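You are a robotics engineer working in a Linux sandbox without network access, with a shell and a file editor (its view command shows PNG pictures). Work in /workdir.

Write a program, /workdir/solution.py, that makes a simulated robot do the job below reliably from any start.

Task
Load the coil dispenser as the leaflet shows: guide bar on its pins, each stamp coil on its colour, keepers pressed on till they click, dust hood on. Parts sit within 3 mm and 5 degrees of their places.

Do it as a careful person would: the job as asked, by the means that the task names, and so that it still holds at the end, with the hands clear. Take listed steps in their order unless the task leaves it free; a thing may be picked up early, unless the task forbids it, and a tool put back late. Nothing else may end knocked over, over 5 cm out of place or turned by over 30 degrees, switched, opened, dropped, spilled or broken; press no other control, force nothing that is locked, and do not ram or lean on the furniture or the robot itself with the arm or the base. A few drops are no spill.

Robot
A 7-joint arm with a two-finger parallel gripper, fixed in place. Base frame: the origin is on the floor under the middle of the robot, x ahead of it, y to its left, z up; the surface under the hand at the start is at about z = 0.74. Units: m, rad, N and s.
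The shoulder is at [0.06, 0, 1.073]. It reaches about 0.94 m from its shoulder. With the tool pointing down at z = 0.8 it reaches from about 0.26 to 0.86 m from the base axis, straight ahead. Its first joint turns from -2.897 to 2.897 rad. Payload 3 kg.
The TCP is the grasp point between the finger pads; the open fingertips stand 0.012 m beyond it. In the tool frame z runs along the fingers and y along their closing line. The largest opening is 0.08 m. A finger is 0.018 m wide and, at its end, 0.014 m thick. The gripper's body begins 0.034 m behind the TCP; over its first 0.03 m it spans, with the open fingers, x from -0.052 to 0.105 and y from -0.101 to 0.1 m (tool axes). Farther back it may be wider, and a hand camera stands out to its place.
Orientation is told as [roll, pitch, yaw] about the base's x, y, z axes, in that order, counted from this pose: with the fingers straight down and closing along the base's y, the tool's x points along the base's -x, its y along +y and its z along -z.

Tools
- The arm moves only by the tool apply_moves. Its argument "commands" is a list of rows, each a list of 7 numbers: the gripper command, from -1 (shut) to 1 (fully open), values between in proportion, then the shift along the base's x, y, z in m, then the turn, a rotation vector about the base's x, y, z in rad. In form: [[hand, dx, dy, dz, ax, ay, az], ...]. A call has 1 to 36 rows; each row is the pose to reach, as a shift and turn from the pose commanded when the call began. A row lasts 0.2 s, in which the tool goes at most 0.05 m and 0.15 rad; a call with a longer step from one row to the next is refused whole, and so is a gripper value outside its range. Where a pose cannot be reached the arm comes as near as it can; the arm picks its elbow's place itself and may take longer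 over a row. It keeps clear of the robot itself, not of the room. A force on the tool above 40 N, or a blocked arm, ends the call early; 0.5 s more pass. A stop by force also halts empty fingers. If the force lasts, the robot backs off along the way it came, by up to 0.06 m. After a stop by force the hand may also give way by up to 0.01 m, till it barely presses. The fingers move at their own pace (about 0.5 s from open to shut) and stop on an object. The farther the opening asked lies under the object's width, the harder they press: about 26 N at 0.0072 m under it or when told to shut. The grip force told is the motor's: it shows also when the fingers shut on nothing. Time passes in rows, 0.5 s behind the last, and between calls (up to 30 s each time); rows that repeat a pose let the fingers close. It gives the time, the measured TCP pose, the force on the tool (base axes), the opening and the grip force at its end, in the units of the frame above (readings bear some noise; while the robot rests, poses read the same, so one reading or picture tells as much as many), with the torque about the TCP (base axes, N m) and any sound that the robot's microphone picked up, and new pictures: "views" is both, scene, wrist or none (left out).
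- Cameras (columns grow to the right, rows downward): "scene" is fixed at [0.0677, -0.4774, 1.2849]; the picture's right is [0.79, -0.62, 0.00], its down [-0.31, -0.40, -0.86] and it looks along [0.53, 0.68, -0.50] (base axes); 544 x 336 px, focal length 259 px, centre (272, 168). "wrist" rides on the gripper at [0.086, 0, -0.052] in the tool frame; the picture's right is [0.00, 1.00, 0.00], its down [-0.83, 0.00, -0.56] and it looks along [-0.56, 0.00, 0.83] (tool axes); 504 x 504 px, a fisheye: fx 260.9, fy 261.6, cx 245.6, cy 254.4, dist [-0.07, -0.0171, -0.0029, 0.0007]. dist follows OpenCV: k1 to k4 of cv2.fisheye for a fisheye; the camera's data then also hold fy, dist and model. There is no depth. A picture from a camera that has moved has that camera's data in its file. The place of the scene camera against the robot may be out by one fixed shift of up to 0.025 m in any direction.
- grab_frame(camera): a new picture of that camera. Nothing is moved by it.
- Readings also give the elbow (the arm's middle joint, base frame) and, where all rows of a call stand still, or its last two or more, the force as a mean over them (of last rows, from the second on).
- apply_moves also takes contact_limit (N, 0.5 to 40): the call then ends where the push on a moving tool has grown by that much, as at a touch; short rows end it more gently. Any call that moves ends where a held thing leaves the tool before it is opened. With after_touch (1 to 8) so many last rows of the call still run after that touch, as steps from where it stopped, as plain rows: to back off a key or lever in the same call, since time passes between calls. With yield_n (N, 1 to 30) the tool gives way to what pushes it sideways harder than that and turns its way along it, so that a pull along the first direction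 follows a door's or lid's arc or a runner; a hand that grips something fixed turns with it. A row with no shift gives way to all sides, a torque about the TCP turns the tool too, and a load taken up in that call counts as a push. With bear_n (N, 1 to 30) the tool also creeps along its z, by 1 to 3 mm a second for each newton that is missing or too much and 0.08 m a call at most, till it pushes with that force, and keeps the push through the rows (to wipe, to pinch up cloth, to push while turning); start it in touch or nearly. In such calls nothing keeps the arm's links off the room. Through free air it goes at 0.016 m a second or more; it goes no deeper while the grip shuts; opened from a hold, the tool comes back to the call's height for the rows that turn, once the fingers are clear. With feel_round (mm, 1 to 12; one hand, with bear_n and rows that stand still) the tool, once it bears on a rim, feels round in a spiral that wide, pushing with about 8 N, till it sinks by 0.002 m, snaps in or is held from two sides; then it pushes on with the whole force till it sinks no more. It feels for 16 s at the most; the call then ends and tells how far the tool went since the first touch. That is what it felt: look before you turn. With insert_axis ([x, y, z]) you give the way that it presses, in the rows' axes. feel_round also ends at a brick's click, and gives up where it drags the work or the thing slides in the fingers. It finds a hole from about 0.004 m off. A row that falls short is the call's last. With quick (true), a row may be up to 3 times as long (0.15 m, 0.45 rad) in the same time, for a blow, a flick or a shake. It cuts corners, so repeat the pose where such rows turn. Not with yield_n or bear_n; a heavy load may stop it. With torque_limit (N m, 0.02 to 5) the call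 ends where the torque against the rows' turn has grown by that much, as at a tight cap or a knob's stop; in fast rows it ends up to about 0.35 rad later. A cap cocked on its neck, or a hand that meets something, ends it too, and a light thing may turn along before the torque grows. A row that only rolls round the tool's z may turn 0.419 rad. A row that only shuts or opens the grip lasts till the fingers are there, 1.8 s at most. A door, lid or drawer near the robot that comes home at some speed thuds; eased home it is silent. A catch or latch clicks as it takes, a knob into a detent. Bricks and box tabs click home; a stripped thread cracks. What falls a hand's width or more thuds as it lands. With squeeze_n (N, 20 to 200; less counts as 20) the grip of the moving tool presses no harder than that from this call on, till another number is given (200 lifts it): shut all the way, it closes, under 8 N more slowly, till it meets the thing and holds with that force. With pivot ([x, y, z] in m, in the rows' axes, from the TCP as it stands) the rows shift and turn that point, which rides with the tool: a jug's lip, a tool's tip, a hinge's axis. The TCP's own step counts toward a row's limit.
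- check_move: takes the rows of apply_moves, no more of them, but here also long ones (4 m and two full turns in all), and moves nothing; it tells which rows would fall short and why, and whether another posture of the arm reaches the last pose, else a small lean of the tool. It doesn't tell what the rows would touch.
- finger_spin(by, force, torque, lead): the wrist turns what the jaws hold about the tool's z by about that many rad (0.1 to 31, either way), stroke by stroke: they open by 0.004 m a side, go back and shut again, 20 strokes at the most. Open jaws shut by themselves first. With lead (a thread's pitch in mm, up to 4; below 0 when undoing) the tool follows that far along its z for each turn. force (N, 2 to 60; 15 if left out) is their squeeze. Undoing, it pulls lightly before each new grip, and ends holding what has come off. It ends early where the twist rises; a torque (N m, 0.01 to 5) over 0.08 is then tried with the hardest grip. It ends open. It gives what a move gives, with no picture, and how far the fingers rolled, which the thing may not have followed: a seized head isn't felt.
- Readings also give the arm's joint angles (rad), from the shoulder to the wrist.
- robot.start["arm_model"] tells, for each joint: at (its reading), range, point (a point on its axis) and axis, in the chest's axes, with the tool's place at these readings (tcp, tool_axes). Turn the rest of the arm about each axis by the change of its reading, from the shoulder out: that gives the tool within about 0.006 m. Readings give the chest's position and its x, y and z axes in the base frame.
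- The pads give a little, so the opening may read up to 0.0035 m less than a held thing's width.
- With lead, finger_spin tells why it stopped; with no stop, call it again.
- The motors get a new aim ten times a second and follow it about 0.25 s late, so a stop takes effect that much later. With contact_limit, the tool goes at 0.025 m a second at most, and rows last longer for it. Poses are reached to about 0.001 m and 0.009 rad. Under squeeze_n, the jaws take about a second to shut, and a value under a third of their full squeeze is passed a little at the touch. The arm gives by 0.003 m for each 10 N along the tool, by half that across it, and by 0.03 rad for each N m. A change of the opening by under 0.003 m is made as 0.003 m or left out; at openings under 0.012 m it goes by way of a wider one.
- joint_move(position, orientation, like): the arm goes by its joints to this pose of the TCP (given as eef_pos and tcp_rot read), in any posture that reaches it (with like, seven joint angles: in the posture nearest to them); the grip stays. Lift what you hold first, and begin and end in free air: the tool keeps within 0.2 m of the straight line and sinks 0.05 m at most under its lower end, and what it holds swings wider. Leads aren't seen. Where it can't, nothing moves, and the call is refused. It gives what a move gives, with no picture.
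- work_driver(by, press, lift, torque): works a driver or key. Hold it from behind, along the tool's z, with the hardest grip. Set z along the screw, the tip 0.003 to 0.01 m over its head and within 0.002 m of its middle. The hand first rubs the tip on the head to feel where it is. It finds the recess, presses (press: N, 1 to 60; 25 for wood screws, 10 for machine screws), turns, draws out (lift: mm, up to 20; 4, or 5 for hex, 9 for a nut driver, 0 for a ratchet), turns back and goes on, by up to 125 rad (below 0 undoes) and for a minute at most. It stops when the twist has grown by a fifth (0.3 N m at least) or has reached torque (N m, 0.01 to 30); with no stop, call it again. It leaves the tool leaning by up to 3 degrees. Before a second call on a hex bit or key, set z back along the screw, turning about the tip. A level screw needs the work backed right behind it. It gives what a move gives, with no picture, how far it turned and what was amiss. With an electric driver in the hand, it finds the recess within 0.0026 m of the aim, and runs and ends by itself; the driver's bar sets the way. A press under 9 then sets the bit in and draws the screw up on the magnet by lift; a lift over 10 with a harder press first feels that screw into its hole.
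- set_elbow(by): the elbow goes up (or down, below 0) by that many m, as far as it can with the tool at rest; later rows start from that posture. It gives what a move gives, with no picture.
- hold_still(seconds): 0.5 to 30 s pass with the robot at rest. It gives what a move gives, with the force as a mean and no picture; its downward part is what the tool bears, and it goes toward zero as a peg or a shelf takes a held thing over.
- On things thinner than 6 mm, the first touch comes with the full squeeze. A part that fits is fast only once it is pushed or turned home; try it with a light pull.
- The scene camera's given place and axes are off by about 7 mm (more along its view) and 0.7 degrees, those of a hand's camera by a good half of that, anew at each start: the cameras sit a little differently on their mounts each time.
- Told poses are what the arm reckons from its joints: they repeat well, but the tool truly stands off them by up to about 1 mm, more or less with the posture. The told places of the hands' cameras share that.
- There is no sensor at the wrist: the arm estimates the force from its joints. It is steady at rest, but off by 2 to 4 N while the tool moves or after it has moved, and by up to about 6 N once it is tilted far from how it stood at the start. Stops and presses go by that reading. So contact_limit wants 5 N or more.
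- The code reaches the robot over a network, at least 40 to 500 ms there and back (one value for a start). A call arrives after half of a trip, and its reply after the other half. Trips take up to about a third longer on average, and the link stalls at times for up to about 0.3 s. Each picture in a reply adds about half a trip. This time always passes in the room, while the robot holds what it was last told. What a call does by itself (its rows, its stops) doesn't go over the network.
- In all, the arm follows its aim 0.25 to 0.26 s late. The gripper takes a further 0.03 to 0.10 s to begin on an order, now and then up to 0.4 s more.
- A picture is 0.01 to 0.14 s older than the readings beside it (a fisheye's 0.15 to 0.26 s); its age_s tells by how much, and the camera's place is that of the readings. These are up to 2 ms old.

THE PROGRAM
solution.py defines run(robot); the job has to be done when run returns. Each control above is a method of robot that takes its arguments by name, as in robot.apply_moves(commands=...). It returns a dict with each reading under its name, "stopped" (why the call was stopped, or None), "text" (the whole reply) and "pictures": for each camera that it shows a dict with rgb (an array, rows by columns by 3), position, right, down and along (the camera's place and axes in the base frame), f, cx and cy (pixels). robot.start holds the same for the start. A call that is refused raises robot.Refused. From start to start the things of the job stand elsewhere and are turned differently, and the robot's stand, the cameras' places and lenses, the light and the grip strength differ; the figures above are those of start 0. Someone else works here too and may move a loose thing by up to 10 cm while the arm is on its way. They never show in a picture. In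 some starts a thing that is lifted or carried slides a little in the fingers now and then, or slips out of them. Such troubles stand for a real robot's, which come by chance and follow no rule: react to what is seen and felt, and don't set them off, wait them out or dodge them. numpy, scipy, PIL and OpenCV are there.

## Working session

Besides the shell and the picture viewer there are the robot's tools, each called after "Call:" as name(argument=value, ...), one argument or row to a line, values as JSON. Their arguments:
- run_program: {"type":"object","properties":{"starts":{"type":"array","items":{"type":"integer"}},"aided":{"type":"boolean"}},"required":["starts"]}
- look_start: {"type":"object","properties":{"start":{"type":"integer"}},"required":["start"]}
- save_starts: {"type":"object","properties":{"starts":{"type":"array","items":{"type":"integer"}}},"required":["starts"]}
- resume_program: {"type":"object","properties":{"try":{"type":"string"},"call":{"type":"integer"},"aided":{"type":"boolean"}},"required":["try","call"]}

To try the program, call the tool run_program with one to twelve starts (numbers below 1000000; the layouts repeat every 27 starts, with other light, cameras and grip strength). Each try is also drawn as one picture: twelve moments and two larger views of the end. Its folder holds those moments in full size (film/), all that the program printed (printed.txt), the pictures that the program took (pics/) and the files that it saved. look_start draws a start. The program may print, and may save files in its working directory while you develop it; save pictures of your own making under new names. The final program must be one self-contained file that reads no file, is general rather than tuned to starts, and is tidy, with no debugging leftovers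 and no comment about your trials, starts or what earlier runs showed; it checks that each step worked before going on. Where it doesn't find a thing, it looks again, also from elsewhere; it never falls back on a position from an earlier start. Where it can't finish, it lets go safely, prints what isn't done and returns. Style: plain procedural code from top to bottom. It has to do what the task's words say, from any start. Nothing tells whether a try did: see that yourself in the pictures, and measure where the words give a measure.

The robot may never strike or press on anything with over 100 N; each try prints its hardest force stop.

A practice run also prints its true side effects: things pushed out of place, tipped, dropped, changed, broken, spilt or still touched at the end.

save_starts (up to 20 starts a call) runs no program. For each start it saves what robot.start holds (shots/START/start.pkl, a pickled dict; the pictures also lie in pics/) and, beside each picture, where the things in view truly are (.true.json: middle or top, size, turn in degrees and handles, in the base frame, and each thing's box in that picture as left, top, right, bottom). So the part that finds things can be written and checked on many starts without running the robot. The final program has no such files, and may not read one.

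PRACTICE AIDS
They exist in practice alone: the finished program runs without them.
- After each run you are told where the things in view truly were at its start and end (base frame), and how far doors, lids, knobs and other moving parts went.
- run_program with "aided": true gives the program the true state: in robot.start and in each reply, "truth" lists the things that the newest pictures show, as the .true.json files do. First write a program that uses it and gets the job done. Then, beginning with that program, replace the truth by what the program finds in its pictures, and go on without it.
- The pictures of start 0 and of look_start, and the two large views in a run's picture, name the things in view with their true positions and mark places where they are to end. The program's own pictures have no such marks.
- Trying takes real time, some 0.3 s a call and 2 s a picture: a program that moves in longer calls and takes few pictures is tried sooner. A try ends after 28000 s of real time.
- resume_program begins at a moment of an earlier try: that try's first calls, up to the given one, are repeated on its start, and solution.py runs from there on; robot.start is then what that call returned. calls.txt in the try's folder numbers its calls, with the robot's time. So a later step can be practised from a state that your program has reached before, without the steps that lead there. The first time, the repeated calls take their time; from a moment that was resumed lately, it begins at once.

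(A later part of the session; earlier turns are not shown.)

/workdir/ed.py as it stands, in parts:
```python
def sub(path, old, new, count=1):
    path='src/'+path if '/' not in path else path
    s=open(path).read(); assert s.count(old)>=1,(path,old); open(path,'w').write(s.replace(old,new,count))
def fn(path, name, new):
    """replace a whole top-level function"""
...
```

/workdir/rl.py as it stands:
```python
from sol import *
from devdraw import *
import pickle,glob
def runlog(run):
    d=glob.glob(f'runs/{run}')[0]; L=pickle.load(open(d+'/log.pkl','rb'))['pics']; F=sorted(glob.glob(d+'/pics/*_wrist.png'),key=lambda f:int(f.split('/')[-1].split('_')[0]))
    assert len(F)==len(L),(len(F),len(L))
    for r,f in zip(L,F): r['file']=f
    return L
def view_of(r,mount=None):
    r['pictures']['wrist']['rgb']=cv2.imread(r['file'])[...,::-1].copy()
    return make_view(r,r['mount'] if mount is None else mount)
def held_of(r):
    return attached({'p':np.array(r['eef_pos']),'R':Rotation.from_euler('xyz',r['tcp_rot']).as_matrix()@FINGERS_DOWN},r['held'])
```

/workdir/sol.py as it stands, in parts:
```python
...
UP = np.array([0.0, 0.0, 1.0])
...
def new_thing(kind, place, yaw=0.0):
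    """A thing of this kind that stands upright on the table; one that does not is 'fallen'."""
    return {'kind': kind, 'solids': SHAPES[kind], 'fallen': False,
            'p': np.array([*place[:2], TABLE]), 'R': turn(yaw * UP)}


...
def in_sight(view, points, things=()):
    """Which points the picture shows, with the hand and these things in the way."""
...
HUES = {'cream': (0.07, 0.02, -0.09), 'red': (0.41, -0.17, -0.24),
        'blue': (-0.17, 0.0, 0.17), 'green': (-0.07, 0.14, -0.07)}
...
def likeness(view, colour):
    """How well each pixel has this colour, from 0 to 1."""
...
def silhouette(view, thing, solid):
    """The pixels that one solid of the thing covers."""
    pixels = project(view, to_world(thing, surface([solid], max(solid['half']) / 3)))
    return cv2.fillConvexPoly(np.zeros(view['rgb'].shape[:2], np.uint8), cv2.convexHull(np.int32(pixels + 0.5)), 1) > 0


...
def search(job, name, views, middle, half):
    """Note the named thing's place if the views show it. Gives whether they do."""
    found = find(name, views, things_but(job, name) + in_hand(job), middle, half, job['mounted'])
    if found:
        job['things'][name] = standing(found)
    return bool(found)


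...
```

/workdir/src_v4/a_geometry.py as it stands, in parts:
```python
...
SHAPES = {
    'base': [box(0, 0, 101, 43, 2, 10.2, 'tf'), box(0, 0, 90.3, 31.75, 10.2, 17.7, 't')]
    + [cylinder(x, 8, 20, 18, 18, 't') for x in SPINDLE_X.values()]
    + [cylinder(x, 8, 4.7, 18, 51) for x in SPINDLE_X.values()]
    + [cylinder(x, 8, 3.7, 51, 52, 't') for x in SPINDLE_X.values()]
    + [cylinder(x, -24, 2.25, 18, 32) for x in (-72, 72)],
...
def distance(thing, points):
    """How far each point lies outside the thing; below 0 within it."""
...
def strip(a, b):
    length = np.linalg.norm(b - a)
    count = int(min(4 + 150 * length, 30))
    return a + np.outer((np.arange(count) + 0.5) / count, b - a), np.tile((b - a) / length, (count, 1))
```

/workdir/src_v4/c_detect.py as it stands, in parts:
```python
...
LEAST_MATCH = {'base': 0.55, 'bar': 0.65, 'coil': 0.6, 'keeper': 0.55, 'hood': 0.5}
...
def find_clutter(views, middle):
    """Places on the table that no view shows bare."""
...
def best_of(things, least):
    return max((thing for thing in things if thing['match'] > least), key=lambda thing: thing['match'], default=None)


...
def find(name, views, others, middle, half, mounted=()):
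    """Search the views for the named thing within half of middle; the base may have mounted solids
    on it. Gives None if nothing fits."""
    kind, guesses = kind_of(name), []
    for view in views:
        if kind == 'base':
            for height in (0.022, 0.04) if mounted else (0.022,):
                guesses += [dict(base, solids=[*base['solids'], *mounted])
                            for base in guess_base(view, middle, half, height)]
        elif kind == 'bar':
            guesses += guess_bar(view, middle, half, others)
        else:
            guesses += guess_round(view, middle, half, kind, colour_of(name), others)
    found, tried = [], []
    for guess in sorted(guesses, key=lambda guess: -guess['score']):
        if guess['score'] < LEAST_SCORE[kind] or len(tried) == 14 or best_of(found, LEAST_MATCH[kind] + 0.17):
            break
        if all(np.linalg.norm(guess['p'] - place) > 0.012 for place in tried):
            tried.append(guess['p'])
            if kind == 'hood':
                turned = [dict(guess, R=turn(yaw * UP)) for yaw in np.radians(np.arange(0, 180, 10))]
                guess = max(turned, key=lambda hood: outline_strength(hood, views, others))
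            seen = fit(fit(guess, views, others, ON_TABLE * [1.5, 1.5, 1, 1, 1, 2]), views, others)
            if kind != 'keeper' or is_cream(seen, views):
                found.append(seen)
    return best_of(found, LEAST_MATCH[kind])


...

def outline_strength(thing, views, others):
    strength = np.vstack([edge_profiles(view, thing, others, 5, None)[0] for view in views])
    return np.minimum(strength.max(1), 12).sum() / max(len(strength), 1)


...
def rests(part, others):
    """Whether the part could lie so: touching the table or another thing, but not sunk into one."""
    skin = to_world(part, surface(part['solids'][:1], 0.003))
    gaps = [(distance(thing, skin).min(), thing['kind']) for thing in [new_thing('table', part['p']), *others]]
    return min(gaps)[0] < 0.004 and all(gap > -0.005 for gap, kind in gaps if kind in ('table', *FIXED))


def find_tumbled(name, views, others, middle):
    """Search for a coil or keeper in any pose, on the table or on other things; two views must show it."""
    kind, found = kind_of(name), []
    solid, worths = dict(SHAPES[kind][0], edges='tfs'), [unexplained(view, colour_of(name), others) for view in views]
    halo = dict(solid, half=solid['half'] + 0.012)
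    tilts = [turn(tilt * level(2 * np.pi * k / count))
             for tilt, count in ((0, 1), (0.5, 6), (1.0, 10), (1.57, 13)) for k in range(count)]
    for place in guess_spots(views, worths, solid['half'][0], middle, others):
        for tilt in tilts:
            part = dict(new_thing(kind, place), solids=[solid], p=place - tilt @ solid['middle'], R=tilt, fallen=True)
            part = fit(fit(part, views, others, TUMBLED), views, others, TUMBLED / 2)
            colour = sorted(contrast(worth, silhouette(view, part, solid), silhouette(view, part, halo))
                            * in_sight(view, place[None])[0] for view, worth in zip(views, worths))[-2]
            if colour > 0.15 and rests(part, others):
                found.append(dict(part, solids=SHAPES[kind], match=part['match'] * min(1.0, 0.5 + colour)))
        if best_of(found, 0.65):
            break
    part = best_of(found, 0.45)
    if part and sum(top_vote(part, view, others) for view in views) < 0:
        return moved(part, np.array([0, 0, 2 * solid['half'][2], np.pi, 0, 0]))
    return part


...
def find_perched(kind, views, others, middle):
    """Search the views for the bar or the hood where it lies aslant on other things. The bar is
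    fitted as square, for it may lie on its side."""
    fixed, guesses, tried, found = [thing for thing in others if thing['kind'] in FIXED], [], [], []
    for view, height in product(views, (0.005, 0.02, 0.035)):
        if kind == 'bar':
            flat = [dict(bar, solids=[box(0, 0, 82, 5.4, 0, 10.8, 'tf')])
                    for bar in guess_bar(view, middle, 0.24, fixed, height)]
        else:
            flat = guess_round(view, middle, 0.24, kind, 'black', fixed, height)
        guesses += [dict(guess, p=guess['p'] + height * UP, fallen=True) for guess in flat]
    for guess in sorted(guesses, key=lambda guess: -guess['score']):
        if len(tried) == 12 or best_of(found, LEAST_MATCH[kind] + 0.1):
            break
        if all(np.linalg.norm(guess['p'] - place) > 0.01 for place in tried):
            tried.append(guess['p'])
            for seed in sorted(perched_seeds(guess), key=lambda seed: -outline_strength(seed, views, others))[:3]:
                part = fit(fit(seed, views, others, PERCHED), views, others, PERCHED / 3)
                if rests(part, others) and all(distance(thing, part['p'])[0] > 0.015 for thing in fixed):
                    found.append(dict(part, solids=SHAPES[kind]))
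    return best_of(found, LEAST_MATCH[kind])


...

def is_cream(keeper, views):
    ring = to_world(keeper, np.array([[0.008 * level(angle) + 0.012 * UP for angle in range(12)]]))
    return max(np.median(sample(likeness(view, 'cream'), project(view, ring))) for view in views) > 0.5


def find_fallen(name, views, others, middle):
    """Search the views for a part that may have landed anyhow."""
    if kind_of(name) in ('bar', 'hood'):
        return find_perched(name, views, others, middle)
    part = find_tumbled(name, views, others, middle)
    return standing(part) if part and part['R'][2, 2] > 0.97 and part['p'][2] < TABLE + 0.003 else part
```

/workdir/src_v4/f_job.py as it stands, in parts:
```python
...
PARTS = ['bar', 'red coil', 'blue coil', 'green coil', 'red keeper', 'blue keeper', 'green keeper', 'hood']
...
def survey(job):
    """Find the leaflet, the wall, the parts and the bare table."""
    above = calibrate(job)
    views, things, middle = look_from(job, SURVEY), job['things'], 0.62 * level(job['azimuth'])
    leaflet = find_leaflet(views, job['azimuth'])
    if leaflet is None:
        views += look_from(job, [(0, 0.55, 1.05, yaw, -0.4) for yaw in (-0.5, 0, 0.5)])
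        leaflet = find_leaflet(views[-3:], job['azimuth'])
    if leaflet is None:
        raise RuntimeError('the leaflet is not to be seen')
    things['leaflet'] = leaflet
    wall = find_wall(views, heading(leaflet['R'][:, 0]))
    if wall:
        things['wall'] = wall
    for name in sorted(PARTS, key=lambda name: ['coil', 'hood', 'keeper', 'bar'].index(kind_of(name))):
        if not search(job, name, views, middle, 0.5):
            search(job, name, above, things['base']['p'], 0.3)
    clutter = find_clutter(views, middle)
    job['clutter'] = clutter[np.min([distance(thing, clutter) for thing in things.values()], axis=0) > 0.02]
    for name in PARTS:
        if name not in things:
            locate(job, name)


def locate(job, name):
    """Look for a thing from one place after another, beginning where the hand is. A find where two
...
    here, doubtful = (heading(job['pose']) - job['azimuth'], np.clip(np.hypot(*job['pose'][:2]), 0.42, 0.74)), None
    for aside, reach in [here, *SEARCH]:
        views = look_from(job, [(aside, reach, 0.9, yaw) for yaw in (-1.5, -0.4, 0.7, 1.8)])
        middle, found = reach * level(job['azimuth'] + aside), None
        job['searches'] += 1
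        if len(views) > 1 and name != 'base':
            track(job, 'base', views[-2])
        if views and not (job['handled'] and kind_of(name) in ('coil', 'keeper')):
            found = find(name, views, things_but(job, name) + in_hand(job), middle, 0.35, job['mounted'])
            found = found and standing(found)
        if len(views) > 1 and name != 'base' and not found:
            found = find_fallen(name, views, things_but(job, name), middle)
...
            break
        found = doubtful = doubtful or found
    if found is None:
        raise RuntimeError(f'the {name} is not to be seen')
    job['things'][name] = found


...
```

```bash
cd /workdir && cat > t_tmp.py <<'EOF'
from rl import *
import re
np.set_printoptions(precision=2,suppress=True,linewidth=200)
for f in sorted(glob.glob('runs/02[0-9]_start*/log.txt')+glob.glob('runs/032*/log.txt')):
    T=open(f).read().split('\n'); L=None; pics=[]; cnt=0
    for l in T:
        m=re.search(r' pic(\d+)',l)
        if m: pics.append(int(m.group(1)))
        m=re.search(r'find_fallen \w+ keeper: keeper \((\S+) (\S+) (\S+)\) yaw \S+ m(\S+) .*axis \[(.*?)\]',l)
        if m and cnt<6:
            cnt+=1
            try: L=L or runlog(f.split('/')[1])
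            except Exception as e: break
            ax=np.array(m.group(5).split(),float); ax/=np.linalg.norm(ax); R=Rotation.align_vectors([ax],[UP])[0].as_matrix()
            part=dict(new_thing('keeper',UP),p=np.array(m.group(1,2,3),float)/1000,R=R); out=[]
            for i in pics[-4:]:
                v=view_of(L[i])
                if not in_sight(v,part['p'][None])[0]: continue
                s=silhouette(v,part,dict(part['solids'][0],half=part['solids'][0]['half']-0.002))
                logs=np.log(cv2.GaussianBlur(v['image'],(0,0),0.8)+8); h=logs-np.median(logs[100:-100:4,100:-100:4],axis=(0,1)); g=h.mean(2); h=h-g[...,None]; w=np.float32(HUES['cream'])
                out.append([np.median((h@w/(w@w))[s]),np.percentile(g[s],80),likeness(v,'cream')[s].mean()])
            out=np.array(out); print(f[5:17],'m',m.group(4),'up %.1f'%ax[2],'share',np.median(out[:,0]).round(2),'grey',np.median(out[:,1]).round(2),'like',np.sort(out[:,2])[::-1])
EOF
OMP_NUM_THREADS=1 python t_tmp.py
```

```text
024_start21/ m 0.90 up 1.0 share 0.89 grey 0.37 like [1.   1.   1.   0.84]
024_start21/ m 0.83 up 1.0 share 0.85 grey 0.17 like [0.96 0.95 0.68 0.53]
024_start21/ m 0.86 up 1.0 share 0.9 grey 0.14 like [0.91 0.83 0.69 0.33]
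024_start21/ m 0.85 up 1.0 share 0.88 grey 0.14 like [0.9  0.86 0.65 0.33]
024_start21/ m 0.82 up 1.0 share 0.88 grey 0.13 like [0.89 0.84 0.69 0.34]
024_start21/ m 0.85 up 1.0 share 0.9 grey 0.14 like [0.87 0.87 0.69 0.35]
024_start5/l m 0.82 up 1.0 share 0.88 grey 0.3 like [1. 1. 1. 1.]
024_start5/l m 0.81 up 1.0 share 0.9 grey 0.36 like [1. 1. 1. 1.]
024_start9/l m 0.84 up -1.0 share 0.86 grey 0.39 like [1. 1. 1. 1.]
024_start9/l m 0.77 up 0.0 share 0.94 grey 0.35 like [1. 1. 1. 1.]
024_start9/l m 0.89 up 1.0 share 0.91 grey 0.35 like [1. 1. 1. 1.]
024_start9/l m 0.85 up -1.0 share 0.76 grey 0.21 like [0.95 0.71 0.3 ]
024_start9/l m 0.85 up -1.0 share 0.91 grey 0.36 like [1. 1. 1. 1.]
024_start9/l m 0.81 up -0.0 share 0.97 grey 0.36 like [1. 1. 1. 1.]
026_start113 m 0.86 up 1.0 share 0.95 grey 0.36 like [1.   1.   1.   0.95]
027_start121 m 0.84 up 1.0 share 0.9 grey 0.36 like [1. 1. 1. 1.]
028_start151 m 0.86 up 1.0 share 0.98 grey 0.31 like [1. 1. 1. 1.]
029_start138 m 0.91 up 0.7 share 0.96 grey 0.24 like [1. 1. 1. 1.]
029_start138 m 0.84 up -0.0 share 0.96 grey 0.31 like [1. 1. 1. 1.]
029_start138 m 0.86 up -1.0 share 0.88 grey 0.37 like [1. 1. 1. 1.]
029_start138 m 0.80 up 0.0 share 0.88 grey 0.21 like [1. 1. 1.]
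029_start138 m 0.87 up 1.0 share 0.89 grey 0.24 like [1. 1. 1.]
029_start139 m 0.84 up 1.0 share 0.87 grey 0.34 like [1. 1. 1. 1.]
029_start142 m 0.84 up 1.0 share 0.88 grey 0.39 like [1. 1. 1. 1.]
029_start142 m 0.86 up -0.0 share 0.83 grey 0.22 like [1.   0.72 0.54 0.5 ]
029_start142 m 0.86 up -0.1 share 0.82 grey 0.22 like [1.   0.72 0.56 0.47]
029_start142 m 0.86 up 0.0 share 0.83 grey 0.21 like [1.   0.69 0.61 0.48]
029_start142 m 0.89 up -0.1 share 0.81 grey 0.22 like [1.   0.78 0.56 0.48]
029_start142 m 0.88 up -0.1 share 0.81 grey 0.23 like [1.   0.68 0.56 0.5 ]
029_start144 m 0.85 up -1.0 share 0.9 grey 0.36 like [1. 1. 1. 1.]
029_start144 m 0.84 up 0.0 share 0.84 grey 0.17 like [0.99 0.98 0.96]
029_start144 m 0.90 up 1.0 share 0.87 grey 0.3 like [1.   1.   0.99]
029_start145 m 0.79 up 1.0 share 0.89 grey 0.35 like [1. 1. 1. 1.]
029_start145 m 0.87 up -1.0 share 0.85 grey 0.35 like [1. 1. 1. 1.]
029_start145 m 0.84 up 0.0 share 0.9 grey 0.3 like [1. 1. 1. 1.]
029_start145 m 0.91 up 1.0 share 0.8 grey 0.34 like [1. 1. 1.]
032_start208 m 0.63 up -0.0 share 3.09 grey -0.36 like [0.22 0.16]
032_start208 m 0.52 up 0.9 share 3.16 grey 0.06 like [0.36 0.2  0.18]
032_start208 m 0.61 up 0.3 share 3.22 grey 0.04 like [0.2  0.08 0.08]
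032_start208 m 0.57 up 0.8 share 3.04 grey 0.09 like [0.4  0.22 0.2 ]
032_start208 m 0.56 up 0.8 share 3.15 grey 0.07 like [0.24 0.09 0.09]
032_start208 m 0.58 up 0.8 share 3.11 grey 0.09 like [0.31 0.17 0.13]
```

```bash
cd /workdir && cat runs/02[0-9]_start*/log.txt | grep -oE "find_fallen \w+ coil: coil .* m[0-9.]+" | grep -oE "m[0-9.]+$" | sort | uniq -c | tr '\n' ' ' | sed 's/  */ /g'; echo; cat runs/02[4-9]_start*/log.txt | grep -oE "find_fallen (bar|hood): .* m[0-9.]+ n[0-9]+" | awk '{print $2,$(NF-1),$NF}' | sort | uniq -c | tr '\n' ';' | sed 's/  */ /g'; echo; cat runs/02[6-9]_start*/log.txt | grep -oE "find (hood): .* m[0-9.]+ n[0-9]+" | awk '{print $(NF-1),$NF}' | sort | head -12 | tr '\n' ';'
cat > t_tmp.py <<'EOF'
from rl import *
def cream2(keeper,views):
    core = dict(keeper['solids'][0], half=keeper['solids'][0]['half'] - 0.002)
    return max(likeness(view, 'cream')[silhouette(view, keeper, core)].mean() * in_sight(view, keeper['p'][None])[0] for view in views)
out=[]
for d in sorted(glob.glob('runs/02[7-8]_start*')):
    L=runlog(d[5:]); i=next(i for i,r in enumerate(L) if 'bar' in r['things'])
    V=[view_of(L[k]) for k in range(i-5,i)]
    out+=[cream2(t,V) for t in L[i]['things'].values() if t['kind']=='keeper']
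print(len(out),np.sort(out)[:8].round(2))
EOF
OMP_NUM_THREADS=1 python t_tmp.py
```

```text
 1 m0.59 1 m0.66 8 m0.71 4 m0.72 1 m0.73 2 m0.75 1 m0.76 6 m0.77 3 m0.78 5 m0.79 3 m0.80 3 m0.81 1 m0.82 5 m0.83 3 m0.86 1 m0.87 
 1 bar: m0.77 n383; 1 bar: m0.79 n371; 1 bar: m0.80 n351; 1 bar: m0.80 n376; 1 bar: m0.82 n391; 1 bar: m0.85 n325; 1 bar: m0.87 n378; 1 hood: m0.50 n449; 1 hood: m0.50 n453; 1 hood: m0.50 n457; 1 hood: m0.52 n428; 1 hood: m0.52 n433; 1 hood: m0.52 n434; 1 hood: m0.52 n442; 1 hood: m0.52 n463; 1 hood: m0.52 n707; 1 hood: m0.53 n427; 1 hood: m0.54 n708; 1 hood: m0.54 n712; 1 hood: m0.55 n464; 1 hood: m0.56 n714; 1 hood: m0.64 n1308; 1 hood: m0.67 n1445; 1 hood: m0.70 n1454;
m0.57 n1552;m0.57 n378;m0.59 n1902;m0.61 n1521;m0.62 n1466;m0.62 n1488;m0.62 n1574;m0.63 n1273;m0.63 n1459;m0.63 n1601;m0.64 n1544;m0.64 n1605;66 [0.95 0.96 0.96 0.97 0.97 0.97 0.98 0.98]/workdir/t_tmp.py:4: RuntimeWarning: Mean of empty slice.
  return max(likeness(view, 'cream')[silhouette(view, keeper, core)].mean() * in_sight(view, keeper['p'][None])[0] for view in views)
numpy/_core/_methods.py:144: RuntimeWarning: invalid value encountered in divide
  ret = ret.dtype.type(ret / rcount)
```

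```bash
cd /workdir && cat > t_e.py <<'EOF'
from ed import *
A,C,D,E,F='a_geometry.py','c_detect.py','d_plan.py','e_move.py','f_job.py'
fn(C,'is_cream','''
def is_cream(keeper, views):
    """Whether some view shows a keeper's colour all over it."""
    core = dict(keeper['solids'][0], half=keeper['solids'][0]['half'] - 0.002)
    return any(likeness(view, 'cream')[silhouette(view, keeper, core)].mean() > 0.6
               for view in views if in_sight(view, keeper['p'][None])[0])
''')
sub(C,"            if colour > 0.15 and rests(part, others):","            if colour > 0.15 and rests(part, others) and (kind != 'keeper' or is_cream(part, views)):")
sub(C,"    part = best_of(found, 0.45)","    part = best_of(found, 0.55)")
sub(C,"""                    found.append(dict(part, solids=SHAPES[kind]))
    return best_of(found, LEAST_MATCH[kind])""","""                    found.append(dict(part, solids=SHAPES[kind]))
    return best_of(found, max(LEAST_MATCH[kind], 0.58))""")
sub(C,"len(tried) == 14 or best_of(found, LEAST_MATCH[kind] + 0.17):","len(tried) == 14 or any(map(is_sure, found)):")
sub(C,"""def outline_strength(""","""def is_sure(thing):
    return thing['match'] > LEAST_MATCH[thing['kind']] + 0.17


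def outline_strength(""")
sub(F,"""A find where two
    attempts have already failed counts only if there is no other.""","""An unsure find
    where two attempts have already failed counts only if there is no other.""")
sub(F,"if found and sum(distance(found, place)[0] < 0.02 for place in job['misses']) < 2:","if found and (is_sure(found) or sum(distance(found, place)[0] < 0.02 for place in job['misses']) < 2):")
sub(F,"""    clutter = find_clutter(views, middle)
    job['clutter'] = clutter[np.min([distance(thing, clutter) for thing in things.values()], axis=0) > 0.02]
    for name in PARTS:
        if name not in things:
            locate(job, name)
""","""    for name in PARTS:
        if name not in things:
            locate(job, name)
    clutter = find_clutter(views, middle)
    job['clutter'] = clutter[np.min([distance(thing, clutter) for thing in things.values()], axis=0) > 0.02]
""")
EOF
python t_e.py && ./build.sh && cat > t_tmp.py <<'EOF'
from rl import *
import re
T=open('runs/032_start208/log.txt').read().split('\n'); L=runlog('032_start208'); pics=[]; n=0
for l in T:
    m=re.search(r' pic(\d+)',l)
    if m: pics.append(int(m.group(1)))
    if 'find_fallen red keeper: keeper' in l and n<3:
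        n+=1; r=L[pics[-1]]; V=[view_of(L[i]) for i in pics[-4:]]; oth=[t for k,t in r['things'].items() if k!='red keeper']; mid=np.r_[r['eef_pos'][:2],0]
        print('brass',find_fallen('red keeper',V,oth,mid),find('red keeper',V,oth,mid,0.35))
T=open('runs/029_start142/log.txt').read().split('\n'); L=runlog('029_start142'); pics=[]; n=0
for l in T:
    m=re.search(r' pic(\d+)',l)
    if m: pics.append(int(m.group(1)))
    m=re.search(r'find_fallen (\w+ \w+): \w+ \(',l)
    if m and n<4:
        n+=1; r=L[pics[-1]]; V=[view_of(L[i]) for i in pics[-4:]]; oth=[t for k,t in r['things'].items() if k!=m.group(1)]; mid=np.r_[r['eef_pos'][:2],0]
        f=find_fallen(m.group(1),V,oth,mid); print(l.strip()[:70],'->',f and (f['p'].round(4),round(f['match'],2)))
EOF
OMP_NUM_THREADS=1 python t_tmp.py; printf 'def run(robot):\n    print(robot.start["stopped"])\n' > solution.py
```

```text
brass None None
brass None None
brass None None
find_fallen blue coil: coil (556.3 35.0 740.0) yaw -0.0 m0.75 n277 s0. -> (array([0.5563, 0.0348, 0.74  ]), np.float64(0.75))
find_fallen red keeper: keeper (732.9 47.5 740.0) yaw -1.4 m0.84 n194  -> (array([0.7329, 0.0475, 0.74  ]), np.float64(0.83))
find_fallen blue keeper: keeper (658.0 -57.0 769.2) yaw -20.3 m0.86 n1 -> (array([ 0.658 , -0.057 ,  0.7693]), np.float64(0.86))
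find_fallen blue keeper: keeper (658.1 -57.1 769.1) yaw -21.4 m0.86 n1 -> (array([ 0.6579, -0.0575,  0.7688]), np.float64(0.85))
```

Call:
resume_program(
  try="031_start208",
  call=110,
)

```text
start 208: the program ran to its end; ended at 234 s after 0 calls; force stops 1, the hardest at 40 N; side effects: none; picture: runs/033_start208/film.png
truly, at the start (base frame, m): coil dispenser base middle [0.433, 0.494, 0.766], turned 32.0 degrees; guide bar middle [0.594, 0.558, 0.745], turned 129.0 degrees; dust hood middle [0.664, 0.231, 0.774], turned -127.0 degrees; red stamp coil middle [0.552, 0.316, 0.752], turned 175.0 degrees; blue stamp coil middle [0.33, 0.602, 0.752], turned 134.0 degrees; green stamp coil middle [0.67, 0.431, 0.752], turned 174.0 degrees; coil keeper middle [0.416, 0.765, 0.746], turned -86.0 degrees; coil keeper middle [0.464, 0.678, 0.746], turned -17.0 degrees; coil keeper middle [0.304, 0.747, 0.746], turned -8.0 degrees
truly, at the end (base frame, m): coil dispenser base middle [0.433, 0.494, 0.766], turned 32.0 degrees; guide bar middle [0.446, 0.474, 0.763], turned -149.0 degrees; dust hood middle [0.664, 0.231, 0.774], turned -127.0 degrees; red stamp coil middle [0.38, 0.47, 0.771], turned -168.0 degrees; green stamp coil middle [0.478, 0.532, 0.771], turned 175.0 degrees; coil keeper middle [0.416, 0.765, 0.746], turned -86.0 degrees; coil keeper middle [0.464, 0.678, 0.746], turned -17.0 degrees; coil keeper middle [0.304, 0.747, 0.746], turned -8.0 degrees; dispenser leaflet middle [0.718, 0.635, 0.873], turned -48.0 degrees; slop pail middle [0.718, 1.078, 0.842], turned -135.0 degrees
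None
```

```bash
cd /workdir && ./build.sh final && awk 'length>120' solution.py | wc -l && wc -l solution.py && OMP_NUM_THREADS=1 python -c "import solution; print('ok')" && cat build.sh
```

```text
0
1545 solution.py
ok
#!/bin/bash
# usage: build.sh [dbg [inject-dict]|final]
cd /workdir; cat src/[a-z]_*.py > sol.py
if [ "$1" = dbg ]; then cat sol.py dbg.py > solution.py; if [ -n "$2" ]; then echo "_INJ = $2" >> solution.py; cat inj.py >> solution.py; fi; elif [ "$1" = final ]; then cp sol.py solution.py; fi
```

```bash
cd /workdir; ls
```

```text
bad1.pkl
bad2.pkl
build.sh
data.py
dbg.py
devdraw.py
ed.py
exp_aided1.py
exp_survey.py
exp_tip.py
fitdev.py
fixed0.pkl
fixed1.pkl
fk.py
held2.pkl
inj.py
layouts.pkl
lg.sh
lib_dev.py
mounts.pkl
mounts2.pkl
o0.txt
o1.txt
pics
rl.py
runs
shots
sol.py
solution.py
src
src_v1
src_v2
src_v3
src_v4
start0
t1.py
t2.py
t3.py
t4.py
t5.py
t6.py
t7.py
t8.py
t9.py
t_bar.py
t_base.py
t_bench.py
t_bench2.py
t_cal.py
t_cal2.py
t_chk.py
t_col.py
t_dims.py
t_dims2.py
t_drop.py
t_e.py
t_fall.py
t_fore.py
t_fore2.py
t_grasp.py
t_hard.py
t_hard2.py
t_held.txt
t_held2.py
t_held3.py
t_held4.py
t_hood.py
t_k7.py
t_leaf.py
t_move.py
t_parts.py
t_plan_view.py
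t_prof.py
t_tmp.py
t_top.py
topdraw.py
v
```

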